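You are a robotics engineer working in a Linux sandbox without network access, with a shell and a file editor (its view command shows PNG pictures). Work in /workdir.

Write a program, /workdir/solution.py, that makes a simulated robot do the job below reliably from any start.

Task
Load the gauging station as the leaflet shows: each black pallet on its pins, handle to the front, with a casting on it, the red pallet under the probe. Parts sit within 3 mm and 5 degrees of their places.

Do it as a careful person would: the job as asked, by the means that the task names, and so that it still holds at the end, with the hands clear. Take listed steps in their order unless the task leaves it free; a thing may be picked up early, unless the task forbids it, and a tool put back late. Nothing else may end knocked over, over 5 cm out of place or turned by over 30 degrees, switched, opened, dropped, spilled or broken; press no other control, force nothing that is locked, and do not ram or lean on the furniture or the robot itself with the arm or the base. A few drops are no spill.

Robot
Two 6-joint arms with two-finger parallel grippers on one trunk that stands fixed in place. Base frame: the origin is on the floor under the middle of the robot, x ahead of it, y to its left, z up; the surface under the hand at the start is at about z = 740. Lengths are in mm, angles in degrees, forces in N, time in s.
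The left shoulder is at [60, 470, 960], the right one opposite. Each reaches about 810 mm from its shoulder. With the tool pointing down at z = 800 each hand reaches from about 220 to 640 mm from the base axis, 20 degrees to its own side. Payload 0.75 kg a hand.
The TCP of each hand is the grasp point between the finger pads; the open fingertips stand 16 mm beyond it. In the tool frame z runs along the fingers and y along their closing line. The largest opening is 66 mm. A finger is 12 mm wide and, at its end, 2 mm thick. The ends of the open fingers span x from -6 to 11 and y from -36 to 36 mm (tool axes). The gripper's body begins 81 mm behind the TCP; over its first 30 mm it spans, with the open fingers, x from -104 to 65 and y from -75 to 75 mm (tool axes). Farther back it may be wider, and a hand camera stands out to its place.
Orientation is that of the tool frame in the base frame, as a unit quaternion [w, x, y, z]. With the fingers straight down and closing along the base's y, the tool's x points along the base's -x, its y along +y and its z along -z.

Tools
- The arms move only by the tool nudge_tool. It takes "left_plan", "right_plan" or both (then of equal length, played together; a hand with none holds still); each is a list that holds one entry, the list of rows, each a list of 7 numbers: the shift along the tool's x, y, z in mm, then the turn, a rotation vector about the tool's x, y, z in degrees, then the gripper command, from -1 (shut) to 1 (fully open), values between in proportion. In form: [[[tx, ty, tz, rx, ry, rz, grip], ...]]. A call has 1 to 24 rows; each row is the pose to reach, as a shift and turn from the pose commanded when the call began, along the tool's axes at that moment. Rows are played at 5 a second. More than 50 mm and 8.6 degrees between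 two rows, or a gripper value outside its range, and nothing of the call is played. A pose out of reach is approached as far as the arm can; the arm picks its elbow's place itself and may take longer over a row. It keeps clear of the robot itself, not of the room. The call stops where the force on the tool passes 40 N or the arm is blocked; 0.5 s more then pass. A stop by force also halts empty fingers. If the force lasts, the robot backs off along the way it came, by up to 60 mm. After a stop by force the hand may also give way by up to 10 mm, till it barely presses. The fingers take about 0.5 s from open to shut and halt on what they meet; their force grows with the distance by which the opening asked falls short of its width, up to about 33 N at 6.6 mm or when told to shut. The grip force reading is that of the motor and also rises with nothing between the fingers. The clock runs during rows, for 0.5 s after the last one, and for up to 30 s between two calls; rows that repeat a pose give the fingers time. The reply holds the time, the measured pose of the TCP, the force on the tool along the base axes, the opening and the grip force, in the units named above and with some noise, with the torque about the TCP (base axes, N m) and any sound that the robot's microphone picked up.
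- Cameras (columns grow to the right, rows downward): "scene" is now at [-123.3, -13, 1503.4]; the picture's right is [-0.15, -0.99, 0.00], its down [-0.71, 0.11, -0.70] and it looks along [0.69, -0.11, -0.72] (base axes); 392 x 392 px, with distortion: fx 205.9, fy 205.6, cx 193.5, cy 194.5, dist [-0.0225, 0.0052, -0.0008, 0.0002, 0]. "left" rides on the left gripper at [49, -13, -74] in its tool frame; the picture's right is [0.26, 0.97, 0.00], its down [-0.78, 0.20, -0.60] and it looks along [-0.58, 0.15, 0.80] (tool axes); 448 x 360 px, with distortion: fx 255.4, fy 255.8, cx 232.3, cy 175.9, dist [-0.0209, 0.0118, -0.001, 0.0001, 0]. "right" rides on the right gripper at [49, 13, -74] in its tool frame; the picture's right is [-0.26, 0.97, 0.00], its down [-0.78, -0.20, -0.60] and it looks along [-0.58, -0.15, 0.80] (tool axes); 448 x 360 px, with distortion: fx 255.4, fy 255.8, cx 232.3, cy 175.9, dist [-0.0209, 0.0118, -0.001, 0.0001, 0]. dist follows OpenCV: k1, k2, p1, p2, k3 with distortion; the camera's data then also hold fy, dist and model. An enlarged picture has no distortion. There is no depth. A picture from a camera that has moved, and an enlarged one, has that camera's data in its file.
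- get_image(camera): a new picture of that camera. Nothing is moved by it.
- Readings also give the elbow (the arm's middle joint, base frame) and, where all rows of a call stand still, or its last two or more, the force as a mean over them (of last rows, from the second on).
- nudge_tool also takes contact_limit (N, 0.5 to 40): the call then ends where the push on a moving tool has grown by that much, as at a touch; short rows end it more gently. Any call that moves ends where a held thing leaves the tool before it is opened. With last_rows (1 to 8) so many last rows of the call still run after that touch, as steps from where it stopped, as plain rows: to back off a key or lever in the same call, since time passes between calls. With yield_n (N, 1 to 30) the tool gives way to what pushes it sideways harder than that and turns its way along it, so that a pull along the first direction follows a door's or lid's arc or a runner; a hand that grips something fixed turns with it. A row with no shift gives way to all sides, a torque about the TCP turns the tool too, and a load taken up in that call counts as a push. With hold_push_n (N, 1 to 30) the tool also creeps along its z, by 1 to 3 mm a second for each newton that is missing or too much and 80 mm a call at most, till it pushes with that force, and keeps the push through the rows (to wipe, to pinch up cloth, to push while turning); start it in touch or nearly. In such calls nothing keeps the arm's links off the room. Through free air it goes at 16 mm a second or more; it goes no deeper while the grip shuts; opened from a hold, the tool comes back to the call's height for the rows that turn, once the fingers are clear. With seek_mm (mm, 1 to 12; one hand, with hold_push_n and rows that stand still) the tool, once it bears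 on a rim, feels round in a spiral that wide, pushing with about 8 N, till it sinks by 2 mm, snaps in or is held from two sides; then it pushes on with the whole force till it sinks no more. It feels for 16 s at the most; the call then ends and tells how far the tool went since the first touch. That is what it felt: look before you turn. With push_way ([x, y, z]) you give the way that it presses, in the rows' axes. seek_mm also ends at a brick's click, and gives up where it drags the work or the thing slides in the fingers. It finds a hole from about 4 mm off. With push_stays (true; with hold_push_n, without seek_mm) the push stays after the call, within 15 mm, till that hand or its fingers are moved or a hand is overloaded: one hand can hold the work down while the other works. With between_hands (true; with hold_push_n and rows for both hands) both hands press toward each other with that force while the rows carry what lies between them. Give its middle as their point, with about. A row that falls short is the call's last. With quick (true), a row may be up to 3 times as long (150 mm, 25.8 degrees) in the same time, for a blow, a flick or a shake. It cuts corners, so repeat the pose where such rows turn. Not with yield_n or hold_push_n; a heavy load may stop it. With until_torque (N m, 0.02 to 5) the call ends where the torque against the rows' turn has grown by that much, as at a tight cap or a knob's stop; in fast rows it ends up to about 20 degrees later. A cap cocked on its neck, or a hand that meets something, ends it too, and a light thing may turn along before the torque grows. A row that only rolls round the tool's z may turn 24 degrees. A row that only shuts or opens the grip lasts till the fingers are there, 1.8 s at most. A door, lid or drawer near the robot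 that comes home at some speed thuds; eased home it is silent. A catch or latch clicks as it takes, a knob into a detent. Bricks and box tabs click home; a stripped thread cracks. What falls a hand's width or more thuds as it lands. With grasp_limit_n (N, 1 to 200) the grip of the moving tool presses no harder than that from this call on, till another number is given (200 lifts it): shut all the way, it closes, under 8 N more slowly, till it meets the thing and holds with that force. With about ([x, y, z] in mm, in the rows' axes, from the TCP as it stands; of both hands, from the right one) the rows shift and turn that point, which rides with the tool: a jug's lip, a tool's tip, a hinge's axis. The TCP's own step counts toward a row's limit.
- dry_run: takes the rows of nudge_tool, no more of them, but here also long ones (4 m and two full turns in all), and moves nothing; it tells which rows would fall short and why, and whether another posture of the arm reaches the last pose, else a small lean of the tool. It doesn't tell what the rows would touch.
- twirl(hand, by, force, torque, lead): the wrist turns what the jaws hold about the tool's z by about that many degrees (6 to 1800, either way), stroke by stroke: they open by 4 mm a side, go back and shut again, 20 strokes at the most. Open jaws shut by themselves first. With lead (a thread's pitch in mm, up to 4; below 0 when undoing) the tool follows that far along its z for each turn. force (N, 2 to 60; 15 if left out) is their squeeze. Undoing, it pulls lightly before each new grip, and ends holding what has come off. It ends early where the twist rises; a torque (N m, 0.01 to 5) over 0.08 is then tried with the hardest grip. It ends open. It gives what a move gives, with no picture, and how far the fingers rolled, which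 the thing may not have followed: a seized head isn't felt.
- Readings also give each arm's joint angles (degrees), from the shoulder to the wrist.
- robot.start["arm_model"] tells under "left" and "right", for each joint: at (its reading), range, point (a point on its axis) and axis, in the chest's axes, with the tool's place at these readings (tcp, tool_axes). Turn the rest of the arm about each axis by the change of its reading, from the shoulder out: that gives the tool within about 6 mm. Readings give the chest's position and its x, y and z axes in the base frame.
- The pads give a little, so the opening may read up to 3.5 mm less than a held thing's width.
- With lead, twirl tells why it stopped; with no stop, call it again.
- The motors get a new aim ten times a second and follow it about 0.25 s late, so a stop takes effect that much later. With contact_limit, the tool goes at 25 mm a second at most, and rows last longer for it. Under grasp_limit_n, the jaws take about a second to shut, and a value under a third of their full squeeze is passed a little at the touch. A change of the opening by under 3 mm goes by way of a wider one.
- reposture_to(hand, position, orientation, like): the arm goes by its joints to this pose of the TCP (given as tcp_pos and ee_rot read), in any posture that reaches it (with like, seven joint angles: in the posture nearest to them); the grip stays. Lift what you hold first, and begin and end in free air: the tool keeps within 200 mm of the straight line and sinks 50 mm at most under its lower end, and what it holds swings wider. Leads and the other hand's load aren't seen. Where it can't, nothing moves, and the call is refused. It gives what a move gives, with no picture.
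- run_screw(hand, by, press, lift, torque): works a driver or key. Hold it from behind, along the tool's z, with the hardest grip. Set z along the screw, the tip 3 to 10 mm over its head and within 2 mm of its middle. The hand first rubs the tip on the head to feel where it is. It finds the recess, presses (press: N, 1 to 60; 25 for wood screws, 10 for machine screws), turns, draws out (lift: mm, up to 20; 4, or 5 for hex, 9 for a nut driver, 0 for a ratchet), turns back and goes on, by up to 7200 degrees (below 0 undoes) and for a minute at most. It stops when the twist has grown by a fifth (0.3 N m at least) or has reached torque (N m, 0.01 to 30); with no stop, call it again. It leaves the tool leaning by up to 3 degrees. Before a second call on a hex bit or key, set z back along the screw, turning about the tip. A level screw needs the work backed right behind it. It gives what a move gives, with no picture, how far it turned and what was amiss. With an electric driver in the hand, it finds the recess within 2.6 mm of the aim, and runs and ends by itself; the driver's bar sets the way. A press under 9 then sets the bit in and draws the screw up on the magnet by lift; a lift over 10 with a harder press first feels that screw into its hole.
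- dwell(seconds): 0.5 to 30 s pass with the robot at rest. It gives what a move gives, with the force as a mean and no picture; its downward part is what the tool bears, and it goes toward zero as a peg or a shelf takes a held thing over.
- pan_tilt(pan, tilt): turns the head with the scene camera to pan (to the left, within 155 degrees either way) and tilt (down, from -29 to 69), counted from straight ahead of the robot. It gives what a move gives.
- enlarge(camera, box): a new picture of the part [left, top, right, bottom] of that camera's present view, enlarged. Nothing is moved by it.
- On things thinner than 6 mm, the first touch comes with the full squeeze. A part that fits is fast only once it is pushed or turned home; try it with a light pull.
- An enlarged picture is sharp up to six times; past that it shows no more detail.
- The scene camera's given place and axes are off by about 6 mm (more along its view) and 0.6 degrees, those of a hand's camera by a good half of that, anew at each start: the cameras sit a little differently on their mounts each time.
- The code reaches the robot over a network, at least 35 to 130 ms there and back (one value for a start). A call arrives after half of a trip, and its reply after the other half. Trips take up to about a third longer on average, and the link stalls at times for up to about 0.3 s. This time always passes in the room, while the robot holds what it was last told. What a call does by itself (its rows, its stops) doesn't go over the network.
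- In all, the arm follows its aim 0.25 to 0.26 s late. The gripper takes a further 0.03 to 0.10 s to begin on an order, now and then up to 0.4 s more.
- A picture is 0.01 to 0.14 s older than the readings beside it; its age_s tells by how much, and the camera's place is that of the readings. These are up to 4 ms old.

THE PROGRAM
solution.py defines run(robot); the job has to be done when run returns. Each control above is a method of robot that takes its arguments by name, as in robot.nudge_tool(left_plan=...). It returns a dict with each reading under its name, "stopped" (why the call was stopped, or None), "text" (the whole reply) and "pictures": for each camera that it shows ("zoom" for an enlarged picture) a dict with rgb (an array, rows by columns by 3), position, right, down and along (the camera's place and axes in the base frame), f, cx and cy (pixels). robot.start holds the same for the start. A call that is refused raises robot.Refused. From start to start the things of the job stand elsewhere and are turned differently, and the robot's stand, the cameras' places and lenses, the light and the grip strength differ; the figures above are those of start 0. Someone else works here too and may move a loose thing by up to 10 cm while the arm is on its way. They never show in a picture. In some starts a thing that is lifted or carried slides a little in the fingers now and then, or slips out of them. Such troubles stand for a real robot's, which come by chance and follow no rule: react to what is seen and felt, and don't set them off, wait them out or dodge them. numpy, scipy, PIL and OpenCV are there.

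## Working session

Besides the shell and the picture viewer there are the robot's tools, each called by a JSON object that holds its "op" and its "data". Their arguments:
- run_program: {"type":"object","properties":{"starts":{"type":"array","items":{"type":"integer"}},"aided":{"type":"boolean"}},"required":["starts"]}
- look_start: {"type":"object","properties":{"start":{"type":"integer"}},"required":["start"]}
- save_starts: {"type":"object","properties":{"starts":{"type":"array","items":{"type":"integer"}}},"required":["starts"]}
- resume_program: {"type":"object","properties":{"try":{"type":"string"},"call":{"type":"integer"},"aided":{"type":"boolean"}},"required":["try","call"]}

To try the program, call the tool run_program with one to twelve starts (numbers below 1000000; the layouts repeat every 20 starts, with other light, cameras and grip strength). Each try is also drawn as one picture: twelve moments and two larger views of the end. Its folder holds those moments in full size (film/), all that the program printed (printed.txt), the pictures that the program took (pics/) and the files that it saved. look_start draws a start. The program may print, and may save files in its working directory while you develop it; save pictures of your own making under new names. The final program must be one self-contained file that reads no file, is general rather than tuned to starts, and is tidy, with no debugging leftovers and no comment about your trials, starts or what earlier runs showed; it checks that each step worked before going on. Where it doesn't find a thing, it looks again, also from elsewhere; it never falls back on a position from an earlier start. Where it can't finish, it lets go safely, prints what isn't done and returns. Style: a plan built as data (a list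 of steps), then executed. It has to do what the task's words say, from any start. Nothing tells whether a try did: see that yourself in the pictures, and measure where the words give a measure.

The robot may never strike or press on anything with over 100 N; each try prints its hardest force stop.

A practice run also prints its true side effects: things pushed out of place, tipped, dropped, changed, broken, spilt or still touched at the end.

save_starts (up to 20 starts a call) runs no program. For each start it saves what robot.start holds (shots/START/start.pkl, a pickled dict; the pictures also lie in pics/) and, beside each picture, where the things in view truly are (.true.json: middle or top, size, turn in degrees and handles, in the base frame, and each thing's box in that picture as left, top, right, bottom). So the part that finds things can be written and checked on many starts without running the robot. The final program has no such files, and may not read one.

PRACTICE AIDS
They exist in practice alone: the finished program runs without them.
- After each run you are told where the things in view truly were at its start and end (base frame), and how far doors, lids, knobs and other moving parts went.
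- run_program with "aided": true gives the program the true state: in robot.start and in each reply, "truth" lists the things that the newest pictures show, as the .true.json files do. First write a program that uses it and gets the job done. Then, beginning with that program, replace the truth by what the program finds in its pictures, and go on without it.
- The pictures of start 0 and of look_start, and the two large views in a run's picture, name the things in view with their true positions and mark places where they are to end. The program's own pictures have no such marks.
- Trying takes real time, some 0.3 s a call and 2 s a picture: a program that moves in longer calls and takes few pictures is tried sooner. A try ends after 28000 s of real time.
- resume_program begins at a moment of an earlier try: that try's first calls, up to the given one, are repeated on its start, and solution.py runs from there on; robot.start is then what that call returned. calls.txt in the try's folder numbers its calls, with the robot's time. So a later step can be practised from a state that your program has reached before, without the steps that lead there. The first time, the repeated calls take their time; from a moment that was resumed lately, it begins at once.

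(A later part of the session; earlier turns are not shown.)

```bash
cd /workdir && cat src/c_vision.py
```

```text
# ---------------------------------------------------------------- fitting shapes to pictures

class View:
    """A picture with its camera."""

    def __init__(self, picture):
        self.rgb = np.ascontiguousarray(picture["rgb"], np.float32)
        self.size = np.array(self.rgb.shape[1::-1])
        self.f = np.array([picture["f"], picture.get("fy", picture["f"])], float)
        self.centre = np.array([picture["cx"], picture["cy"]], float)
        self.dist = np.array(picture.get("dist", np.zeros(5)), float)
        axes = np.column_stack([picture[key] for key in ("right", "down", "along")])
        self.pose = frame(picture["position"], Rotation.from_matrix(axes).as_matrix())
        self.blurs = {}

    def matrix(self):
        return np.array([[self.f[0], 0, self.centre[0]], [0, self.f[1], self.centre[1]], [0, 0, 1]])

    def pixels(self, points):
        """Where points, given in the camera's frame, show."""
        xy = points[..., :2] / np.maximum(points[..., 2:], 1.0)
        if self.dist.any():
            k1, k2, p1, p2, k3 = self.dist
            x, y = xy[..., 0], xy[..., 1]
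            r = np.minimum(x * x + y * y, 4.0)
            gain = 1 + r * (k1 + r * (k2 + r * k3))
            xy = np.stack([x * gain + 2 * p1 * x * y + p2 * (r + 2 * x * x),
                           y * gain + p1 * (r + 2 * y * y) + 2 * p2 * x * y], axis=-1)
        return xy * self.f + self.centre

    def shows(self, pixels, border=3):
        return ((pixels > border) & (pixels < self.size - 1 - border)).all(axis=-1)

    def colours(self, pixels, blur):
        if blur not in self.blurs:
            self.blurs[blur] = cv2.GaussianBlur(self.rgb, (0, 0), blur)
        pixels = pixels.astype(np.float32)
        return cv2.remap(self.blurs[blur], pixels[..., 0], pixels[..., 1], cv2.INTER_LINEAR,
                         borderMode=cv2.BORDER_REPLICATE)


def mosaic(pictures, f, low, high):
    """Pictures from one place as one view, later ones on top; it spans the slopes from low to high."""
    width, height = (f * (high - low)).astype(int)
    whole = View(dict(pictures[0], rgb=np.zeros((height, width, 3)), f=f, fy=f, cx=-f * low[0], cy=-f * low[1],
                      dist=np.zeros(5)))
    for view in map(View, pictures):
        pixels, _ = cv2.initUndistortRectifyMap(view.matrix(), view.dist, None, whole.matrix(), (width, height), cv2.CV_32FC2)
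        inside = cv2.inRange(pixels, (0, 0), tuple(view.size - 1.0))
        cv2.copyTo(cv2.remap(view.rgb, pixels, None, cv2.INTER_CUBIC, borderMode=cv2.BORDER_REPLICATE), inside, whole.rgb)
    return whole


def visible_edges(shape, pose, screens):
    """The edges of a shape that the camera can see; screens are (shape, pose, margin), all in its frame."""
    edges = shape.edges
    eye = inv(pose)[:3, 3]
    sight = eye - edges[:, :3]
    sight /= norm(sight, axis=1, keepdims=True)
    facing = (sight * edges[:, 6:9]).sum(axis=1)
    keep = np.select([edges[:, 12] == seen for seen in (NEAR, FAR, EDGE_ON)],
                     [facing > 0.12, facing < 0.02, np.abs(facing) < 0.1], True)
    keep &= np.abs(sight[:, 2]) > 0.1
    keep[keep] = ~shape.hides(eye, edges[keep, :3], -0.8)
    lifted = edges[:, :3] + 7 * sight  # off whatever it stands on
    for other, other_pose, margin in screens:
        back = inv(other_pose)
        keep[keep] = ~other.hides(back[:3, 3], apply(back @ pose, lifted[keep]), margin)
    return edges[keep]


def edge_image(view, edges, pose):
    """The edges that fall in the picture, with their pixels and their outward normals there."""
    points = apply(pose, edges[:, :3])
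    pixels = view.pixels(points)
    keep = view.shows(pixels) & (points[:, 2] > 20)
    edges, points, pixels = edges[keep], points[keep], pixels[keep]
    along, outward = (view.pixels(points + 0.2 * edges[:, k:k + 3] @ pose[:3, :3].T) - pixels for k in (3, 6))
    normals = along[:, ::-1] * [1, -1] / (norm(along, axis=1, keepdims=True) + 1e-9)
    return edges, pixels, normals * np.sign((normals * outward).sum(axis=1, keepdims=True))


def step_size(change, colour):
    """A change of colour, as far as it is the expected one."""
    return np.where(colour.any(axis=-1), (change * colour).sum(axis=-1), np.abs(change @ DARK))


def edge_strength(before, after, colour):
    """The colour step between two pixels, against their brightness."""
    return step_size(after - before, colour) / ((after + before).mean(axis=-1) / 2 + 40)


def search(view, shape, guesses, screens, reach, blur=2.0, taken=()):
    """Slide each guess over the picture by up to reach pixels, but not onto a taken place; the best (score, pose) first."""
    steps = np.arange(-int(reach / blur), int(reach / blur) + 1) * blur
    shifts = np.stack(np.meshgrid(steps, steps), axis=-1).reshape(-1, 2)
    shifts = shifts[norm(shifts, axis=1) <= reach]
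    results = []
    for guess in guesses:
        edges, pixels, normals = edge_image(view, visible_edges(shape, guess, screens), guess)
        if len(edges) < 12:
            continue
        every = slice(None, None, 1 + len(edges) // (200 if len(guesses) < 60 else 100))
        edges, spots, half = edges[every], pixels[every] + shifts[:, None], normals[every] * blur
        strength = edge_strength(view.colours(spots - half, blur), view.colours(spots + half, blur), edges[:, 9:12])
        scores = np.tanh(strength / 0.12).mean(axis=1)
        for place in taken:
            scores[norm(view.pixels(guess[:3, 3]) + shifts - view.pixels(place), axis=1) < 10] = -1
        middle = pixels.mean(axis=0) - view.centre
        old, new = (np.append(p / view.f, 1) for p in (middle, middle + shifts[scores.argmax()]))
        axis = np.cross(old, new) / (norm(old) * norm(new))
        results.append((scores.max(), frame(axes=turn(np.degrees(axis))) @ guess))
    return sorted(results, key=lambda result: -result[0])


def nearest_steps(view, edges, pixels, normals, reach):
    """How far along each normal the fitting colour step lies, and how strong it is."""
    pitch = max(0.5, reach / 8)
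    steps = pitch * np.arange(-int(reach / pitch) - 2, int(reach / pitch) + 3)
    spots = pixels[:, None] + steps[:, None] * normals[:, None]
    side = (normals[:, ::-1] * [1, -1])[:, None]
    profile = sum(view.colours(spots + k * side, 0.8 if reach < 6 else 1.4) for k in (-1, 0, 1)) / 3
    rise = step_size(profile[:, 2:] - profile[:, :-2], edges[:, None, 9:12])
    rise /= 2 * pitch * (profile.mean(axis=(1, 2))[:, None] + 40)
    middle, steps = rise[:, 1:-1], steps[2:-2]
    peak = (middle >= rise[:, :-2]) & (middle > rise[:, 2:]) & (middle > 0)
    best = (np.sqrt(np.abs(middle)) * peak * np.exp(-0.7 * (steps / reach) ** 2)).argmax(axis=1)
    rows = np.arange(len(best))
    before, top, after = (rise[rows, best + k] for k in (0, 1, 2))
    fine = 0.5 * (before - after) / np.minimum(before - 2 * top + after, -1e-9)
    return steps[best] + pitch * np.clip(fine, -0.5, 0.5), top * peak[rows, best]


@dataclass
class Fit:
    pose: np.ndarray
    share: float = 0.0  # of the edges that should show, those that do
    count: int = 0

    @property
    def merit(self):
        return self.share * min(self.count, 60)


def fit(views, shape, pose, screens=(), prior=None, slack=(30, 30, 30, 20, 20, 20), reaches=(8, 5, 3, 2, 2)):
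    """Fit a shape's pose in the camera's frame to pictures from one place.

    It is drawn toward prior, the less the greater the slack of each shift and turn in its own axes."""
    prior = pose if prior is None else prior
    pull = np.diag(1 / np.square(np.array(slack, float)))
    result = Fit(pose)
    for reach in reaches:
        visible = visible_edges(shape, pose, screens)
        rows, misses, weights = [], [], []
        for view in views:
            edges, pixels, normals = edge_image(view, visible, pose)
            if not len(edges):
                continue
            miss, strength = nearest_steps(view, edges, pixels, normals, reach)
            points = apply(pose, edges[:, :3])
            push = normals * view.f / points[:, 2:]
            push = np.column_stack([push, -(push * points[:, :2]).sum(axis=1) / points[:, 2]]) @ pose[:3, :3]
            rows.append(np.hstack([push, np.radians(np.cross(edges[:, :3], push))]))
            misses.append(miss)
            weights.append(np.clip((strength - 0.005) / 0.03, 0, 1))
        if sum(map(len, rows)) < 12:
            return Fit(pose)
        rows, misses, weights = np.vstack(rows), np.concatenate(misses), np.concatenate(weights)
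        to_prior = inv(pose) @ prior
        to_prior = np.concatenate([to_prior[:3, 3], rotvec(to_prior)])
        step = np.zeros(6)
        for width in reach * np.array([1.0, 0.6, 0.4, 0.35]):
            trust = weights / (1 + ((misses - rows @ step) / width) ** 2) ** 2 / max(0.7, reach / 4) ** 2
            normal = rows.T @ (rows * trust[:, None]) + pull
            step = np.linalg.solve(normal, rows.T @ (trust * misses) + pull @ to_prior)
        pose = pose @ frame(step[:3], turn(step[3:]))
        found = (weights > 0.1) & (np.abs(misses - rows @ step) < 1.3)
        result = Fit(pose, found.mean(), int(found.sum()))
    return result


def screens_of(things, camera):
    """What may stand in the way of a camera at that pose, in its frame."""
    back = inv(camera)
    return [(thing.shape, back @ thing.pose, 2) for thing in things] + [(PLATFORM, back, 4)]


def outlines(things, others, camera):
    """The edges of things that show past each other and past the others, in the room's frame."""
    rows = []
    for thing in things:
        screens = screens_of([other for other in things + others if other is not thing], camera)
        shape = CLOSE_SHAPES.get(thing.kind, thing.shape)
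        rows.append(moved_edges(visible_edges(shape, inv(camera) @ thing.pose, screens), thing.pose))
    rows = np.vstack(rows)
    rows[:, 12] = ALWAYS
    return rows
```

```bash
cd /workdir && cat src/d_arm.py src/e_survey.py
```

```text
# ---------------------------------------------------------------- the arms

UPPER_ARM, FOREARM, WRIST_TO_TCP = np.array([59.55, 0, 300]), 300.0, 199.7
# Waist, shoulder, elbow and three wrist joints; clear of their ends and of the stretched elbow and wrist.
JOINT_RANGE = np.array([(-150, 150), (-95, 64), (32, 165), (-120, 120), (14, 120), (-167, 167)])
# Friction: how far each joint rests from its command after rising, and after falling.
JOINT_LAG = np.array([(-0.13, 0.25, -0.2, -0.15, -0.15, -0.1), (0.13, 2.9, 0.65, 0.1, 0.1, 0.15)])
# Under a black pallet's weight: degrees of sag, and of more friction, for each mm that a degree of the joint lifts it.
JOINT_SAG, LOAD_FRICTION = np.array([0, 0.077, 0.057, 0.27, 0.08, 1.3]), np.array([0, 0.03, 0.017, 0, 0, 0])
LAG_DOUBT = np.kron([[1, 0.4], [0.4, 1]], np.diag([0.04, 0.4, 0.2, 0.1, 0.1, 0.1]) ** 2)
FULL_OPENING = 66.0


def tool(yaw, tilt=0.0):
    """Tool axes with the fingers down, leaning by tilt toward the heading yaw."""
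    return turn((0, 0, yaw)) @ turn((0, -tilt, 0)) @ np.diag([-1.0, 1, -1])


def quaternion(pose):
    return np.roll(Rotation.from_matrix(pose[:3, :3]).as_quat(), 1).tolist()


class Arm:
    """An arm with its gripper. Its poses are those that its motors read."""

    def __init__(self, robot, name):
        self.robot, self.name = robot, name
        self.side = 1 if name == "left" else -1
        self.shoulder = np.array([60.0, 470.0 * self.side, 960.0])
        self.lag, self.doubt = JOINT_LAG.copy(), LAG_DOUBT.copy()
        self.opening = FULL_OPENING
        self.weight, self.weight_at = 0.0, np.zeros(3)  # what it carries, and where in the tool's frame
        self.read(robot.start)
        self.aim = self.pose

    def read(self, reply):
        axes = Rotation.from_quat(np.roll(reply[self.name + "_ee_rot"], -1)).as_matrix()
        self.pose = frame(reply[self.name + "_tcp_pos"], axes)
        self.width = reply[self.name + "_width"]

    def joints(self, pose):
        """The joint angles that give a pose, or each of many; the elbow is stretched where it is too far."""
        x, y, z = np.moveaxis(pose[..., :3, 3] - WRIST_TO_TCP * pose[..., :3, 2] - self.shoulder, -1, 0)
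        upper, offset = norm(UPPER_ARM), np.arctan2(UPPER_ARM[0], UPPER_ARM[2])
        bend = np.arccos(np.clip((x * x + y * y + z * z - upper ** 2 - FOREARM ** 2) / (2 * upper * FOREARM), -1, 1))
        lean = np.arctan2(np.hypot(x, y), z) - np.arctan2(FOREARM * np.sin(bend), upper + FOREARM * np.cos(bend))
        waist, pitch = np.arctan2(y, x), lean + bend
        xs, ys, zs = (np.moveaxis(pose[..., row, :3], -1, 0) for row in range(3))
        ahead, side = np.cos(waist) * xs + np.sin(waist) * ys, np.cos(waist) * ys - np.sin(waist) * xs
        down, along = np.cos(pitch) * ahead - np.sin(pitch) * zs, np.sin(pitch) * ahead + np.cos(pitch) * zs
        return np.degrees(np.stack([waist, lean - offset, bend + offset, np.arctan2(side[2], down[2]),
                                    np.arccos(np.clip(along[2], -1, 1)), np.arctan2(along[1], -along[0])], axis=-1))

    def links(self, joints):
        """The elbow's place, the wrist's place and the tool's pose at these joint angles."""
        axes = turn((0, 0, joints[0])) @ turn((0, joints[1], 0))
        elbow = self.shoulder + axes @ UPPER_ARM
        axes = axes @ turn((0, joints[2], 0))
        wrist = elbow + FOREARM * axes[:, 2]
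        axes = axes @ turn((0, 0, joints[3])) @ turn((0, joints[4], 0)) @ turn((0, 0, joints[5]))
        return elbow, wrist, frame(wrist + WRIST_TO_TCP * axes[:, 2], axes)

    def pose_at(self, joints):
        return self.links(joints)[2]

    def leeway(self, pose):
        """How many degrees the nearest joint has left at a pose, or at each of many."""
        joints = self.joints(np.asarray(pose))
        return np.minimum(joints - JOINT_RANGE[:, 0], JOINT_RANGE[:, 1] - joints).min(axis=-1)

    def play(self, aims, **options):
        """Command these poses, a row each or more; false if the robot stopped on the way."""
        rows = []
        for last, aim in zip([self.aim] + aims, aims):
            distance, angle = gap(last, aim)
            count = 1 + int(max(distance / 46, angle / 7.6))
            rows += [blend(last, aim, (k + 1) / count) for k in range(count)]
        grip = float(np.clip(2 * self.opening / FULL_OPENING - 1, -1, 1))
        while rows:
            count = len(list(itertools.takewhile(lambda row: gap(self.aim, row)[1] < 120, rows[:24])))
            steps = [inv(self.aim) @ row for row in rows[:count]]
            plan = [[*step[:3, 3].tolist(), *rotvec(step).tolist(), grip] for step in steps]
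            reply = self.robot.nudge_tool(**{self.name + "_plan": [plan]}, **options)
            self.read(reply)
            if reply["stopped"] or "as far as the arm can" in reply["text"]:
                print(f"The {self.name} arm was stopped: {reply['stopped'] or 'out of reach'}")
                self.aim = self.pose
                return False
            self.aim, rows = rows[count - 1], rows[count:]
        return True

    def reach_share(self, joints):
        """The shoulder's lag grows with the reach."""
        reach = norm(self.pose_at(joints)[:2, 3] - self.shoulder[:2])
        return np.array([1, (reach + 80) / 680, 1, 1, 1, 1])

    def sag(self, joints, way):
        """What the carried weight adds to the lag of joints that move this way."""
        if not self.weight:
            return np.zeros(6)
        height, *others = (apply(self.pose_at(joints + step), self.weight_at)[2] for step in (0, *np.eye(6)))
        lifts = self.weight * (np.array(others) - height)
        return -JOINT_SAG * lifts - LOAD_FRICTION * np.abs(lifts) * way

    def follow(self, path, free=True, **options):
        """Lead the tool along a path, each joint commanded ahead by its lag.

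        At the end the commands ease off, so that the joints don't creep. In free air the lag is learnt."""
        start = at = self.joints(self.pose)
        way, aims = np.zeros(6), []
        for pose in path:
            step = self.joints(pose) - at
            step[np.abs(step) < 0.04] = 0
            at, way = at + step, np.where(step != 0, np.sign(step), way)
            lag = self.lag * self.reach_share(at)
            command = at - lag.mean(axis=0) + way * (lag[1] - lag[0]) / 2 - self.sag(at, way)
            aims.append(self.pose_at(command))
        done = self.play(aims + [aims[-1]] * 3 + [self.pose_at(at - lag.mean(axis=0) - self.sag(at, 0))], **options)
        self.doubt += LAG_DOUBT * min(1, 0.005 + np.abs(at - start).max() / 100)
        if done and free:
            self.learn(command + self.sag(at, way), way)
        return done

    def learn(self, command, way):
        """A Kalman step: where the joints have come to rest tells their lag."""
        joints = self.joints(self.pose)
        nudged = [inv(self.pose) @ self.pose_at(joints + step) for step in np.eye(6)]
        slack = inv(np.transpose([[*pose[:3, 3], *rotvec(pose)] for pose in nudged])) * 0.35
        picks = np.hstack([np.diag((way * side > 0) * self.reach_share(joints)) for side in (1, -1)])
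        noise = slack @ slack.T + np.diag(np.where(way != 0, 0.04 ** 2, 100))
        gain = self.doubt @ picks.T @ inv(picks @ self.doubt @ picks.T + noise)
        self.lag += (gain @ (joints - command - picks @ self.lag.ravel())).reshape(2, 6)
        self.doubt -= gain @ picks @ self.doubt

    def go(self, pose, pace=25.0, **options):
        """Straight to a pose, at about pace mm a row and slower toward the ends."""
        distance, angle = gap(self.pose, pose)
        count = 1 + int(1.5 * max(distance / pace, angle / 5))
        return self.follow([blend(self.pose, pose, share) for share in eased(count)], **options)

    def can_reach(self, pose):
        step = inv(self.aim) @ pose
        plan = [[*step[:3, 3].tolist(), *rotvec(step).tolist(), 1]]
        return "fall short" not in self.robot.dry_run(**{self.name + "_plan": [plan]})["text"]

    def grip(self, opening):
        self.opening = opening
        self.play([self.aim] * 8)

    def reposture(self, pose):
        """Go to a nearby pose in free air, which also makes the commanded pose known exactly."""
        joints = self.joints(pose) * [-self.side, 1, 1, -self.side, 1, -self.side]
        try:
            self.read(self.robot.reposture_to(hand=self.name, position=pose[:3, 3].tolist(), orientation=quaternion(pose),
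                                              like=np.insert(joints, 2, 0).tolist()))
            self.aim = pose
        except self.robot.Refused as refusal:
            print(f"The {self.name} arm stays as it is: {refusal}")

# ---------------------------------------------------------------- finding the things

AREA = box(190, 760, -700, 620, TABLE_Z, TABLE_Z + 60)  # where loose things are looked for
COUNTS = {"station": 1, "leaflet": 1, "tray": 1, "red": 1, "black": 3, "casting": 3}
PARTS = ("red", "black", "casting")
NOUNS = {"station": "station", "red": "red pallet", "black": "black pallet", "casting": "casting"}
GOOD_SHARE = {"station": 0.7, "leaflet": 0.75, "tray": 0.45, "red": 0.74, "black": 0.74, "casting": 0.65}
# The enlarged parts of the scene camera's picture, as slopes: left, top, right, bottom.
TILES = [(-0.65, -0.65, 0.65, 0.1)] + [(left, -0.24, left + 0.58, 0.34) for left in (-0.85, -0.29, 0.27)]


def scene_view(robot):
    """A sharp view of the table from the head."""
    pictures = [robot.get_image(camera="scene")["pictures"]["scene"]]
    plain = View(pictures[0])
    for tile in TILES:
        pixels = np.clip(np.reshape(tile, (2, 2)) * plain.f + plain.centre, 0, plain.size - 1)
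        pictures.append(robot.enlarge(camera="scene", box=pixels.astype(int).ravel().tolist())["pictures"]["zoom"])
    return mosaic(pictures, 700, np.array([-0.85, -0.55]), np.array([0.85, 0.34]))


def set_right(view, edges, slack, reaches):
    """Correct a view's pose by edges whose places in the room are known."""
    eye = frame(view.pose[:3, 3])
    seen = fit([view], Shape([moved_edges(edges, inv(eye))]), inv(view.pose) @ eye, slack=slack, reaches=reaches)
    if seen.share > 0.5:
        view.pose = eye @ inv(seen.pose)


def spots(view, kind, count, found):
    """The places whose colours, seen from above, are most like such a thing's."""
    pitch, height, eye = 3.0, 22 if kind == "casting" else 14, view.pose[:3, 3]
    xs, ys = (np.arange(AREA[:, k].min(), AREA[:, k].max(), pitch) for k in (0, 1))
    grid = np.stack(np.broadcast_arrays(xs[:, None], ys, TABLE_Z + height), axis=-1)
    pixels = view.pixels(apply(inv(view.pose), grid))
    seen = view.shows(pixels) & ~PLATFORM.hides(eye, grid.reshape(-1, 3), 6).reshape(grid.shape[:2])
    if not seen.any():
        return []
    colours = view.colours(pixels, 1.0)
    table = np.median(colours[seen], axis=0)
    red, green, blue = np.moveaxis(np.where(seen[..., None], colours / table, 1), -1, 0)

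    def disc(image, outer, inner=0.0):
        radii = norm(np.mgrid[-20:21, -20:21], axis=0) * pitch
        kernel = (inner <= radii) & (radii <= outer)
        return cv2.filter2D(image, -1, kernel / kernel.sum())

    if kind == "casting":
        likeness = 2 * disc(red, 26.5, 21) - disc(red, 19, 15) - disc(red, 37, 31)
    elif kind == "black":
        dark = np.clip(0.85 - np.max([red - 0.25, green, blue - 0.2], axis=0), 0, 0.25)
        likeness = disc(dark, 42) - disc(dark, 60, 54) / 2
    else:
        likeness = disc({"red": red - green, "tray": blue - red}[kind], 45)
        if kind == "tray":
            likeness = cv2.GaussianBlur(likeness, (0, 0), 15)
    peaks = likeness == cv2.dilate(likeness, np.ones((13, 13)))
    places = grid[peaks][np.argsort(-likeness[peaks])][:8 * count]
    for thing in found:
        places = places[~thing.shape.hides(apply(inv(thing.pose), eye), apply(inv(thing.pose), places), 0)]
    return places[:count, :2]


def standing_guesses(view, kind, found):
    """Groups of poses that such a thing may have on the table, and how far (mm) from them it may be."""
    if kind == "station":
        return [[level(x, y, TABLE_Z, yaw) for yaw in range(-12, 13, 3)] for x in (440, 520, 600) for y in (-120, 0, 120)], 75
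    if kind == "leaflet":
        station = found[0].pose
        return [[station @ level(x, y, 0, yaw) for yaw in range(-24, 25, 3)] for x in (120, 180) for y in (-120, -20, 80)], 65
    if kind == "tray":
        return [[level(x, y + along, TABLE_Z, yaw) for yaw in range(-40, 41, 5) for along in (-50, 0, 50)]
                for x, y in spots(view, kind, 2, [])], 40
    if kind == "casting":
        return [[level(x, y, TABLE_Z + TRAY_FLOOR)] for x, y in spots(view, kind, 10, found)], 12
    return [[level(x, y, TABLE_Z, yaw) for yaw in range(0, 360, 10)] for x, y in spots(view, kind, 2 * COUNTS[kind] + 1, found)], 32


def fallen_guesses(thing, x, y):
    """The same for a part that may lie anyhow, x and y from where it was last."""
    middle = (thing.shape.low + thing.shape.high) / 2
    place = apply(thing.pose, middle) + [x, y, 0]
    place[2] = (place[2] + TABLE_Z + 25) / 2
    tilts = [turn(tilt * np.array([np.cos(way), np.sin(way), 0])) for tilt in range(0, 71, 14)
             for way in np.linspace(0, 2 * np.pi, 1 + round(25 * np.sin(np.radians(tilt))), endpoint=False)]
    if thing.kind == "casting":
        groups = [[axes] for axes in tilts]
    else:
        groups = [[axes @ turn((0, 0, yaw)) for axes in tilts] for yaw in range(0, 360, 12)]
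    return [[thing.pose]] + [[frame(place - axes @ middle, axes) for axes in group] for group in groups], 56


def by_lugs(view, pose, screens):
    """A casting's pose turned about its axis to where the bright lugs show."""
    ring = visible_edges(LUG_RING, pose, screens)
    if len(ring) < 30:
        return pose
    red = view.colours(view.pixels(apply(pose, ring[:, :3]))[None], 0.8)[0, :, 0]
    bright = np.clip(red - np.median(red), 0, None)
    waves = 360 / LUG_PITCH
    phase = np.angle((bright - bright.mean()) @ np.exp(1j * waves * np.arctan2(ring[:, 1], ring[:, 0])), deg=True)
    return pose @ level(0, 0, 0, phase / waves)


def is_askew(thing):
    """Whether it does other than stand on the table or in the tray."""
    return thing.kind in PARTS and (tilt_of(thing.pose) > (6 if thing.kind == "casting" else 3) or thing.pose[2, 3] > TABLE_Z + 9)


def rested(thing, eye, things):
    """A thing as the eye sees it, moved along the line of sight to where something bears it."""
    ray = (thing.pose[:3, 3] - eye) / norm(thing.pose[:3, 3] - eye)
    if is_askew(thing):
        depth = min(range(-20, 21), key=lambda depth: abs(apart(thing.moved(depth * ray), things, 12)) + abs(depth) / 4)
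        thing = thing.moved(depth * ray)
    if is_askew(thing):
        return thing
    floor = TABLE_Z + TRAY_FLOOR * (thing.kind == "casting")
    return Thing(thing.kind, level(*eye + ray * (floor - eye[2]) / ray[2], yaw_of(thing.pose)))


def find(view, kind, guesses, found, count):
    """Up to count things of a kind in a view, besides those already found."""
    (groups, reach), back, shape, screens = guesses, inv(view.pose), SHAPES[kind], screens_of(found, view.pose)
    taken = [apply(back, thing.pose[:3, 3]) for thing in found if thing.kind == kind]
    starts, fits, things = [], [], []
    for group in groups:
        reach_px = reach * view.f[0] / max((back @ group[0])[2, 3], 250)
        hiding = screens if len(groups) <= 10 else []
        starts += search(view, shape, [back @ guess for guess in group], hiding, reach_px, 1.5 + reach / 50, taken)[:2]
    for _, pose in sorted(starts, key=lambda start: -start[0])[:24]:
        slack = (30, 30, 30, 10, 10, 20) if kind in PARTS else (30, 30, 5, 0.6, 0.6, 20)
        fits.append(fit([view], shape, pose, screens, slack=slack, reaches=(6, 4, 3, 2, 2)))
        if kind == "casting":
            fits[-1] = fit([view], shape, by_lugs(view, fits[-1].pose, screens), screens, slack=slack, reaches=(2, 2))
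    fits.sort(key=lambda result: -result.merit)
    note('   find', kind, len(groups), [(round(f.share, 2), f.count) for f in fits[:5]])  # DBG
    for best in fits:
        if len(things) < count and best.share > GOOD_SHARE[kind] and (best.count >= 35 or kind not in PARTS):
            thing = rested(Thing(kind, view.pose @ best.pose), view.pose[:3, 3], found)
            thing.fit, thing.raw = best, view.pose @ best.pose  # DBG
            if all(gap(thing.pose, other.pose)[0] > 35 for other in found + things if other.kind == kind):
                things.append(thing)
    return things


@dataclass(frozen=True)
class Step:
    """A part of that kind is to sit in that nest."""
    kind: str
    nest: int

    def __str__(self):
        where = ["in the left nest", "in the middle nest", "in the right nest", "under the probe"]
        return f"{NOUNS[self.kind]} {where[self.nest]}"


class Layout:
    """What is known of the things on the table."""

    def __init__(self, robot):
        self.robot = robot
        self.things = []  # the station first
        self.doubted = []  # things that may no longer be where they were
        self.seated = {}  # for each step that is done, its part
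        self.eye = None  # the scene camera's pose, as the station shows it

    @property
    def station(self):
        return self.things[0]

    def besides(self, *things):
        return [thing for thing in self.things if thing not in things]

    def loose(self):
        return [thing for thing in self.besides(*self.seated.values()) if thing.kind in PARTS]

    def landmarks(self):
        return [self.station] + [thing for thing in self.seated.values() if thing.kind != "casting"]

    def lacks(self, kind):
        return COUNTS[kind] - sum(thing.kind == kind for thing in self.things)

    def seat_of(self, step):
        return self.station.pose @ NESTS[step.nest] @ level(0, 0, BOSS_TOP if step.kind == "casting" else 0)

    def find_station(self):
        for pan in (0, 12, -12):
            self.robot.pan_tilt(pan=pan, tilt=50)
            view = scene_view(self.robot)
            set_right(view, PLATFORM_EDGE, (4, 4, 4, 0.4, 0.4, 0.4), (20, 14, 8, 4, 2))
            self.things = find(view, "station", standing_guesses(view, "station", []), [], 1)
            if self.things:
                set_right(view, outlines(self.things, [], view.pose), (8, 8, 8, 0.02, 0.02, 0.02), (3, 2, 2))
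                self.eye = view.pose
                return
        raise Stuck("the station isn't to be seen")

    def shows(self, view, thing, before=()):
        """Whether a view shows a thing where it was; None if that place is hidden."""
        expected, screens = inv(view.pose) @ thing.pose, screens_of(self.besides(thing) + list(before), view.pose)
        if len(edge_image(view, visible_edges(thing.shape, expected, screens), expected)[0]) < 40:
            return None
        seen = fit([view], thing.shape, expected, screens, slack=(2, 2, 1, 0.5, 0.5, 2), reaches=(4, 3, 2))
        note('check', thing.kind, round(seen.share, 2), seen.count, np.round(gap(seen.pose, expected), 1))  # DBG
        limit = 4 if thing.kind in PARTS else 8
        return bool(seen.share > GOOD_SHARE[thing.kind] - 0.13 and max(gap(seen.pose, expected)) < limit)

    def review(self):
        """Check all things from the head, and search for those that aren't where they were."""
        view = scene_view(self.robot)
        view.pose = self.eye
        self.doubted += [thing for thing in self.besides(self.station, *self.doubted) if self.shows(view, thing) is False]
        self.things = self.besides(*self.doubted)
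        self.search(view)
        debug('survey', view, [(t.shape, inv(view.pose) @ t.pose) for t in self.things], k=1)  # DBG

    def search(self, view, before=()):
        """Search a view for what is lacking: standing anywhere, or lying anyhow near where it was."""
        def add(kind, guesses, count):
            new = find(view, kind, guesses, self.things + list(before), count)
            for t in new: note('   found', kind, six(t.pose), round(t.fit.share, 2), t.fit.count, 'raw z', t.raw[2, 3].round(), 'tilt', tilt_of(t.raw).round())  # DBG
            self.things += new
            for old in self.doubted if new else []:
                if self.lacks(old.kind) and old not in self.things and self.shows(view, old, before):
                    self.things.append(old)

        for old in self.doubted:
            if self.lacks(old.kind) and self.shows(view, old, before):
                self.things.append(old)
        for kind in COUNTS:
            if self.lacks(kind):
                add(kind, standing_guesses(view, kind, self.things + list(before)), self.lacks(kind))
        for x, y in [(0, 0), *(95 * turn((0, 0, yaw))[:2, 0] for yaw in range(0, 360, 60))]:
            for old in self.doubted:
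                if old.kind in PARTS and self.lacks(old.kind) and old not in self.things:
                    add(old.kind, fallen_guesses(old, x, y), 1)
        self.things += [old for old in self.doubted if old.kind not in PARTS and self.lacks(old.kind)]
        self.doubted = [old for old in self.doubted if self.lacks(old.kind) and old not in self.things]

    def hiding_places(self):
        """Where a part that the head doesn't see may be: where it was, under the platform's edge, behind the station."""
        x, y = self.station.pose[:2, 3]
        places = [old.pose[:2, 3] for old in self.doubted] + [(230, y + along) for along in (0, -220, 220, -440, 440)]
        places += [(x + ahead, y + along) for ahead, along in ((0, -240), (0, 0), (130, -240), (130, 0), (80, -480), (80, 330))]
        return [np.append(place, TABLE_Z) for place in places]

    def confirm_steps(self):
        """A step stays done while its part is in place, and a casting's while its pallet is."""
        for step, thing in list(self.seated.items()):
            if thing not in self.things or step.kind == "casting" and Step("black", step.nest) not in self.seated:
                del self.seated[step]
```

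```bash
cd /workdir && cat src/f_hand.py src/g_plan.py
```

```text
# ---------------------------------------------------------------- the hands

FINGERTIP = np.array([2.7, 0, 15.4])  # the middle of the fingers' ends, in the tool's frame
WEIGHTS = {"black": (1.0, (-15, 0, 11)), "red": (1.3, (-12, 0, 14)), "casting": (0.15, (0, 0, 8))}  # with their middles
CLOSE_SHARE = 0.6  # of a thing's edges, those that must show in a hand's picture


def rod(first, second):
    """A pose at one point whose z points to the other."""
    along = (second - first) / norm(second - first)
    across = np.cross(along, [0.01, 0.02, 1])
    across /= norm(across)
    return frame(first, np.column_stack([across, np.cross(along, across), along]))


def locate(views, shape, expected, screens, reach):
    """The best fit of a shape within reach mm of an expected pose, in the camera's frame."""
    slack = (30, 30, 30, 8, 8, 8)
    best = fit(views, shape, expected, screens, slack=slack)
    if best.share < 0.85:
        place = expected[:3, 3]
        changes = [(1, 0, 0), (0.94, 0, 0), (1.06, 0, 0), (1, -4, 0), (1, 4, 0), (1, 0, -4), (1, 0, 4)]
        guesses = [frame(place * scale, turn(roll * place / norm(place) + [pitch, yaw, 0]) @ expected[:3, :3])
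                   for scale, pitch, yaw in changes for roll in (0, -3, 3, -6, 6)]
        reach_px = min(75, reach * views[0].f[0] / max(place[2], 100))
        starts = search(views[0], shape, guesses, screens, reach_px, 2.5)[:6]
        best = max([best] + [fit(views, shape, start, screens, slack=slack) for _, start in starts],
                   key=lambda result: result.merit)
    if best.count >= 30:
        best = fit(views, shape, best.pose, screens, slack=slack, reaches=(3, 2, 1.5))
    return best


class Hand(Arm):
    """An arm with its camera. What the cameras see ties the motors' readings to the room."""

    def __init__(self, robot, name):
        super().__init__(robot, name)
        self.lens = View(robot.start["pictures"][name])
        self.told_mount = self.mount = inv(self.pose) @ self.lens.pose  # the camera, in the tool's frame
        self.shift, self.twist = np.zeros(3), np.eye(3)
        self.load, self.grasp, self.hold = None, None, None  # what it carries, by which grip, and at what pose to the tool
        self.rest = frame((330, 480 * self.side, 1100), tool(0))

    @property
    def place(self):
        """The tool's pose in the room."""
        return frame(self.pose[:3, 3] + self.shift, self.twist @ self.pose[:3, :3])

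    @place.setter
    def place(self, place):
        self.shift, self.twist = place[:3, 3] - self.pose[:3, 3], place[:3, :3] @ self.pose[:3, :3].T

    @property
    def camera(self):
        return self.place @ self.mount

    def reading(self, place):
        """What the motors read with the tool at a place."""
        return frame(place[:3, 3] - self.shift, self.twist.T @ place[:3, :3])

    def carry(self, thing, grip=None):
        """From now on it holds this thing, or nothing."""
        self.load, self.weight = thing, 0.0
        if thing:
            self.grasp, self.hold = grip, inv(grip.pose)
            self.weight, middle = WEIGHTS[thing.kind]
            self.weight_at = apply(self.hold, middle)

    def move(self, place, pace=12.0, **options):
        return self.go(self.reading(place), pace, **options)

    def parts(self, place=None):
        """Its gripper, links and load as things, here or at another place."""
        place = self.place if place is None else place
        elbow, wrist, _ = self.links(self.joints(place))
        parts = [Thing("gripper", place, GRIPPER), Thing("fingers", place, fingers_shape(round(self.width))),
                 Thing("link", rod(self.shoulder, elbow), LINK), Thing("link", rod(elbow, wrist), LINK)]
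        return parts + ([Thing(self.load.kind, place @ self.hold)] if self.load else [])

    def view_of(self, picture):
        view = View(picture)
        self.pose = view.pose @ inv(self.told_mount)
        return view

    def look(self):
        return self.view_of(self.robot.get_image(camera=self.name)["pictures"][self.name])

    def zoom(self, points, reach=15):
        """An enlarged picture of the part of its view that lies within about reach mm of these points."""
        lens = self.lens
        pixels = lens.pixels(apply(inv(self.camera), points))
        size = (lens.size - 1) * np.clip((np.ptp(pixels, axis=0) + 1.6 * reach) / lens.size, 0.2, 1).max()
        corner = np.clip((pixels.min(axis=0) + pixels.max(axis=0) - size) / 2, 0, lens.size - 1 - size)
        part = np.concatenate([corner, corner + size]).astype(int).tolist()
        return self.view_of(self.robot.enlarge(camera=self.name, box=part)["pictures"]["zoom"])

    def screens(self, things):
        """What may stand before its camera, its own fingers included."""
        return screens_of(things, self.camera) + [(fingers_shape(round(self.width)), inv(self.mount), 1.0)]

    def in_view(self, place, points):
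        """How many of the points would be well inside its picture, with the hand at a place."""
        points = apply(inv(place), points)
        points = apply(inv(self.mount), points[~fingers_shape(FULL_OPENING).hides(self.mount[:3, 3], points, 4)])
        return self.lens.shows(self.lens.pixels(points), 25).sum()

    def calibrate(self):
        """Find how the camera sits on its mount, from the outline of the open fingers."""
        view, shape, told = self.look(), fingers_shape(round(self.width)), inv(self.told_mount)
        view.rgb = np.repeat(np.clip(view.rgb.max(axis=2, keepdims=True), 40, 95), 3, axis=2)
        fits = [fit([view], shape, told @ frame(offset), prior=told, slack=(5, 5, 5, 0.2, 0.2, 0.2),
                    reaches=(14, 10, 6, 3, 2)) for offset in itertools.product((-4, 4), repeat=3)]
        best = max(fits, key=lambda result: result.share)
        note(self.name, 'calibrate', best.share, six(inv(best.pose) @ told))  # DBG
        if best.share > 0.8:
            self.mount = inv(best.pose)
        return best.share > 0.8

    def insist(self, seen, kind):
        if seen.share < CLOSE_SHARE or seen.count < 30:
            raise Trouble(f"the {self.name} hand doesn't see the {NOUNS[kind]}")

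    def seek(self, thing, others, reach):
        """A thing's pose in the room, within reach mm of where it should be."""
        views = [self.zoom(thing.points, reach)]
        shape, expected, screens = CLOSE_SHAPES[thing.kind], inv(self.camera) @ thing.pose, self.screens(others)
        seen = locate(views, shape, expected, screens, reach)
        debug(f'{self.name} {thing.kind}', views[0], [(shape, seen.pose, screens)], seen); note('   off', six(inv(expected) @ seen.pose)); keep_seek(views, thing.kind, expected, screens, reach, seen, shape)  # DBG
        self.insist(seen, thing.kind)
        return self.camera @ seen.pose

    def sight(self, views, things, others, centre, reach):
        """Tell the hand's place from pictures of things that stand still round a centre, past the others."""
        camera, screens = self.camera, self.screens([])
        for within in (reach, 4):
            group = Shape([moved_edges(outlines(things, others, camera), inv(centre))])
            seen = locate(views, group, inv(camera) @ centre, screens, within)
            if within == reach: keep_seek(views, 'group ' + things[0].kind, inv(camera) @ centre, screens, reach, seen, group)  # DBG
            camera = centre @ inv(seen.pose)
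        debug(f'{self.name} sights {things[0].kind}', views[0], [(group, seen.pose, screens)], seen)  # DBG
        self.insist(seen, things[0].kind)
        self.place = camera @ inv(self.mount)
        note('   corr', self.name, 'q', self.joints(self.pose).round(1), 'shift', self.shift, 'twist', rotvec(self.twist))  # DBG

# ---------------------------------------------------------------- room to move

MARGIN = 32.0  # kept on the way, where the hand's place is known from the motors alone


def body_clearance(hand, place, things, limit):
    """How near the gripper's body and the arm come to the things and the table."""
    elbow, wrist, _ = hand.links(hand.joints(place))
    body, arm = apply(place, GRIPPER.skin), np.vstack([np.linspace(end, elbow, 10) for end in (hand.shoulder, wrist)])
    return min(nearest(body, things, limit), body[:, 2].min() - TABLE_Z, nearest(arm, things, limit + 38) - 38)


def platform_clearance(hand, place, limit):
    """The robot keeps its hands off its platform by their readings, and as if they were fully open."""
    return PLATFORM.distance(apply(hand.reading(place), np.vstack([GRIPPER.skin, fingers_shape(FULL_OPENING).skin])), limit)


def clearance(hand, place, things, limit=MARGIN):
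    """How near the hand, its arm and its load come to anything."""
    points = apply(place, fingers_shape(round(hand.width)).skin)
    if hand.load:
        points = np.vstack([points, apply(place @ hand.hold, hand.load.shape.skin)])
    return min(body_clearance(hand, place, things, limit), platform_clearance(hand, place, limit),
               nearest(points, things, limit), PLATFORM.distance(points, limit), points[:, 2].min() - TABLE_Z)


def raised(hand, place, height):
    """A place lifted to a height and drawn in toward the shoulder as far as the arm's reach asks."""
    if height <= place[2, 3]:
        return place
    place = shifted(place, z=height - place[2, 3])
    inward = hand.shoulder[:2] - (place[:2, 3] - WRIST_TO_TCP * place[:2, 2])
    for _ in range(40):
        if hand.joints(place)[2] > JOINT_RANGE[2, 0] + 4:
            break
        place = shifted(place, *(5 * inward / norm(inward)))
    return place


def standoff(place, distance):
    """A place back from another, half along the fingers and half upward."""
    way = [0, 0, 1] - place[:3, 2]
    return shifted(place, *(distance * way / norm(way)))


def sweep(hand, first, last, keep_level):
    """A smooth way between two places, by the joints or with the load kept level; empty if there is none."""
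    start, end = hand.joints(first), hand.joints(last)
    span = max(gap(first, last)[0] / 22, np.abs((end - start) / [2.5, 2.5, 3, 5, 5, 6]).max())
    shares = eased(1 + int(1.5 * span))
    path = [hand.pose_at(start + share * (end - start)) for share in shares]
    if not keep_level:
        return path
    yaw = yaw_of(last @ inv(first))
    for swing in (yaw, yaw - 360 * np.sign(yaw)):
        lean = rotvec(turn((0, 0, -swing)) @ last[:3, :3] @ first[:3, :3].T)
        turns = [turn((0, 0, share * swing)) @ turn(share * lean) @ first[:3, :3] for share in shares]
        level_path = [frame(place[:3, 3] + WRIST_TO_TCP * (axes[:, 2] - place[:3, 2]), axes) for place, axes in zip(path, turns)]
        leeway = hand.leeway([first] + level_path)
        if np.abs(np.diff(hand.joints(np.array([first] + level_path)), axis=0)).max() < 12 \
                and leeway.min() > min(0, leeway[0], leeway[-1]) - 1:
            return level_path
    return []


# A way's height, and its middle stop: how far along, how much of the turn is done, and how far toward the robot.
DETOURS = sorted(itertools.product((0, 830, 860, 900, 950, 1000, 1060, 1130),
                                   [(0, 0, 0), *itertools.product((0.2, 0.6, 0.9, 1.15), (0, 0.5, 1), (70, 130, 190))]),
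                 key=lambda detour: max(detour[0], 800) + 0.3 * detour[1][2])


def route(hand, start, goal, things, keep_level=False):
    """The lowest way from start to goal that keeps the margin, as far as its ends do; empty if there is none."""
    ends, lifts = [(end, clearance(hand, end, things)) for end in (start, goal)], {}

    def is_clear(place):
        wanted = min([MARGIN] + [room + 0.15 * gap(place, end)[0] for end, room in ends])
        return clearance(hand, place, things) > wanted - 4

    for height, (share, turned, pull) in DETOURS:
        if 0 < height <= min(start[2, 3], goal[2, 3]):
            continue
        if height not in lifts:
            lifts[height] = [raised(hand, start, height), raised(hand, goal, height)]
        stops = lifts[height]
        if pull:
            position = blend(*stops, share)[:3, 3] - [pull, 0, 0]
            position[2] = max(stop[2, 3] for stop in stops)
            stops = [stops[0], frame(position, blend(*stops, turned)[:3, :3]), stops[1]]
        if not all(stop is start or stop is goal or hand.leeway(stop) > -3 and is_clear(stop) for stop in stops):
            continue
        legs = [sweep(hand, first, last, keep_level) for first, last in zip([start] + stops, stops + [goal]) if first is not last]
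        path = [place for leg in legs for place in leg]
        if all(legs) and all(map(is_clear, path[4::8] + path[::8] + path[2::4])):
            return path
    return []


# ---------------------------------------------------------------- where to watch from

def lookouts(hand, centre, scenes, obstacles):
    """Places from which the hand's camera sees much of each scene (things, and others before them), the best first."""
    choices = []
    for distance, slope, heading in itertools.product((220, 270, 330, 400), (25, 38, 50, 60), range(0, 360, 15)):
        axes = tool(heading, slope)
        camera = frame(centre - distance * axes[:, 2], axes)
        turns = [axes @ turn((0, 0, spin)) @ turn((0, 14, 0)) for spin in range(-150, 151, 30)]
        places = [frame(camera[:3, 3] - each @ hand.mount[:3, 3], each) for each in turns]
        places = [(leeway, place) for leeway, place in zip(hand.leeway(places), places) if leeway > 3]
        if places and nearest(camera[None, :3, 3], obstacles, 60) >= 60:
            seen = [outlines(things, others, camera)[:, :3] for things, others in scenes]
            seen = [points[norm(points - centre, axis=1) < 170] for points in seen]
            for leeway, place in places:
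                counts = np.array([min(hand.in_view(place, points), 160) for points in seen])
                choices.append((counts.min() * counts.mean() * min(leeway + 40, 60) * (130 - slope) / max(distance, 300), place))
    for _, place in sorted(choices, key=lambda choice: -choice[0]):
        if clearance(hand, place, obstacles, 50) >= 50:
            yield place


# ---------------------------------------------------------------- choosing grips

@dataclass(eq=False)
class Grip:
    """A way to hold a kind of thing."""
    pose: np.ndarray  # the tool's, in the thing's frame
    liking: float
    opening: float
    width: tuple  # what the fingers read when they hold it


@dataclass
class Handling:
    """How a kind of thing is held and brought to its seat."""
    grips: list
    makeshifts: list  # weaker grips, only to get it out of an awkward place
    turns: list  # the turns about its z that leave it the same
    entry: float  # how high over its seat it meets the pins or the spigot
    play: float  # how far it can be tilted on its seat
    approach: list  # (x, z) from its seat: where it is looked at on its way in


def pallet_grips(x, z, liking, opening, width, lean=0, most=50, headings=(-90, 90)):
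    """Fingers that close along a pallet's length, unless headings turn them, so that its weight can't swing it.

    Their ends are at x and z; they tilt to the side by up to most, and lean back toward the handle's end."""
    grips = []
    for heading, tilt in itertools.product(headings, range(-most, most + 1, 10)):
        axes = turn((0, -lean, 0)) @ tool(heading, tilt)
        tips = np.array([x, 0, z + 4.5 * abs(np.sin(np.radians(tilt)))])
        grips.append(Grip(frame(tips - axes @ FINGERTIP, axes), liking * (1 - abs(tilt) / 250), opening, width))
    return grips


def casting_grip(tilt, depth, liking):
    """Castings are held across their wall, between the lugs."""
    axes = tool(0, tilt)
    return Grip(frame([0, 0, depth] - axes @ (FINGERTIP - [0, 0, 6]), axes), liking * (1 - abs(tilt) / 200), FULL_OPENING, (45, 58))


def pallet_handling(z, liking, opening, width, approach):
    """Pallets are held by the ends of their handle, or by the round fitting on their top."""
    grips = pallet_grips(-69.2, 15.8, 1.0, FULL_OPENING, (55, 60)) + pallet_grips(0, z, liking, opening, width)
    grips += pallet_grips(-68.2, 10.0, 0.7, FULL_OPENING, (58.5, 64), lean=17, most=20)
    makeshifts = pallet_grips(0, z, liking / 2, opening, width, headings=(0, 45, 135, 180, -135, -45))
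    return Handling(grips, makeshifts, [0], PIN_HEIGHT, 3.5, approach)


HANDLING = {
    "black": pallet_handling(21.5, 0.7, 28, (14, 19), [(0, 42), (0, 11)]),
    "red": pallet_handling(21, 0.9, 54, (36, 42), [(-105, 32), (-55, 14), (0, 11)]),
    "casting": Handling([casting_grip(tilt, *kind) for tilt in range(-50, 51, 10) for kind in ((10, 1.0), (15, 0.7))], [],
                        list(range(0, 360, LUG_PITCH)), SPIGOT_TOP - BOSS_TOP, 9, [(0, 44), (0, 17)]),
}
LOOK_DISTANCES = (80, 28)  # from where a hand looks at what it is about to grip
STRAIGHT_UP = [(0, 0, 38)]


def way_out(thing, things):
    """Shifts that lead a thing into free air: straight up, or sideways where the probe's bridge stands over it."""
    def room(stops):
        return min(apart(thing.moved(shift), things[:1], 6)
                   for first, last in zip(stops, stops[1:]) for shift in np.linspace(first, last, 10))

    if room([(0, 0, 25), (0, 0, 110)]) > 1:
        return STRAIGHT_UP
    rise, along = np.array([0, 0, max(0, 11 - fall(thing, things))]), things[0].pose[:3, 1]
    return max(([rise, rise + side * 55 * along, rise + side * 110 * along + [0, 0, 18]] for side in (-1, 1)), key=room)


@dataclass
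class Hold:
    """A way to hold a thing where it is taken or left."""
    hand: Hand
    grip: Grip
    pose: np.ndarray  # the thing's
    way: list  # shifts from there into free air
    seating: bool = False
    score: float = 1.0

    @property
    def place(self):
        return self.pose @ self.grip.pose

    @property
    def hover(self):
        return shifted(self.place, *self.way[-1])

    def room(self, things):
        """From 0 to 1, how much room the hand has for it."""
        hand, place = self.hand, self.place
        places = [place, standoff(place, LOOK_DISTANCES[0])] + [shifted(place, *shift) for shift in self.way]
        score = min(1.0, hand.leeway(places).min() / 18)
        for place in places:
            if score > 0:
                fingers = apply(place, fingers_shape(self.grip.opening).skin)
                score = min(score, (platform_clearance(hand, place, 27) - 3) / 24, (nearest(fingers, things, 11) - 2) / 9,
                            (fingers[:, 2].min() - TABLE_Z + 5) / 3, (body_clearance(hand, place, things, 30) - 6) / 24)
        return score


def holds(hands, kind, pose, way, things, seating):
    """All holds that have room, for any of the thing's like poses."""
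    handling, found = HANDLING[kind], []
    for hand, grip, yaw in itertools.product(hands, handling.grips + handling.makeshifts * (not seating), handling.turns):
        hold = Hold(hand, grip, pose @ level(0, 0, 0, yaw), way, seating)
        hold.score = grip.liking * hold.room(things)
        if hold.score > 0:
            found.append(hold)
    return found


def direct_moves(takes, leaves):
    """(score, take, leave) for each pair of holds with one grip."""
    def score(take, leave):
        worse, better = sorted((take.score, leave.score))
        return worse * (1 + 0.1 * better - gap(take.pose, leave.pose)[1] / 900)

    return [(score(take, leave), take, leave) for take in takes for leave in leaves
            if take.hand is leave.hand and take.grip is leave.grip]


def relay_moves(thing, takes, leaves, things, count=6):
    """The same for moves to a free spot on the table, from where one of the leaves' grips leads on."""
    centres = [apply(things[0].pose, (x, y, 0)) for x in range(-220, 81, 30) for y in range(-520, 351, 30)]
    centres = [centre for centre in centres if centre[0] > 270 and nearest(centre[None] + [0, 0, 10], things, 65) >= 65]
    if not (takes and leaves and centres):
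        return []
    turns = HANDLING[thing.kind].turns
    spots = np.array([[level(*centre, yaw) for yaw in range(0, 360, 20)] for centre in centres])
    firsts, seconds = (np.array([np.minimum(hold.score, hold.hand.leeway(spots @ hold.grip.pose) / 22) for hold in each])
                       for each in (takes, leaves))
    onward = np.max([np.roll(seconds.max(axis=0), yaw // 20, axis=1) for yaw in turns], axis=0)
    hopes = np.minimum(firsts.max(axis=0), onward) * (1 - norm(spots[..., :3, 3] - thing.pose[:3, 3], axis=-1) / 1500)
    moves = []
    for index in np.argsort(-hopes, axis=None)[:1500]:
        where = np.unravel_index(index, hopes.shape)
        spot, take = spots[where], takes[firsts[:, where[0], where[1]].argmax()]
        if hopes[where] < 0.03 or sum(move[0] > hopes[where] - 0.15 for move in moves) >= count:
            break
        if nearest(apply(spot, thing.shape.skin), things, 25) < 25:
            continue
        leave = Hold(take.hand, take.grip, spot, STRAIGHT_UP)
        score, rooms = min(hopes[where], leave.room(things)), []
        for yaw in turns if score > 0 else []:
            second = seconds[:, where[0], (where[1] + yaw // 20) % hopes.shape[1]]
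            best = leaves[second.argmax()]
            rooms.append(min(second.max(), Hold(best.hand, best.grip, spot @ level(0, 0, 0, yaw), STRAIGHT_UP).room(things)))
        if max(rooms, default=0) > 0:
            moves.append((min(score, max(rooms)) * (1 - gap(take.pose, spot)[1] / 900), take, leave))
    return moves
```

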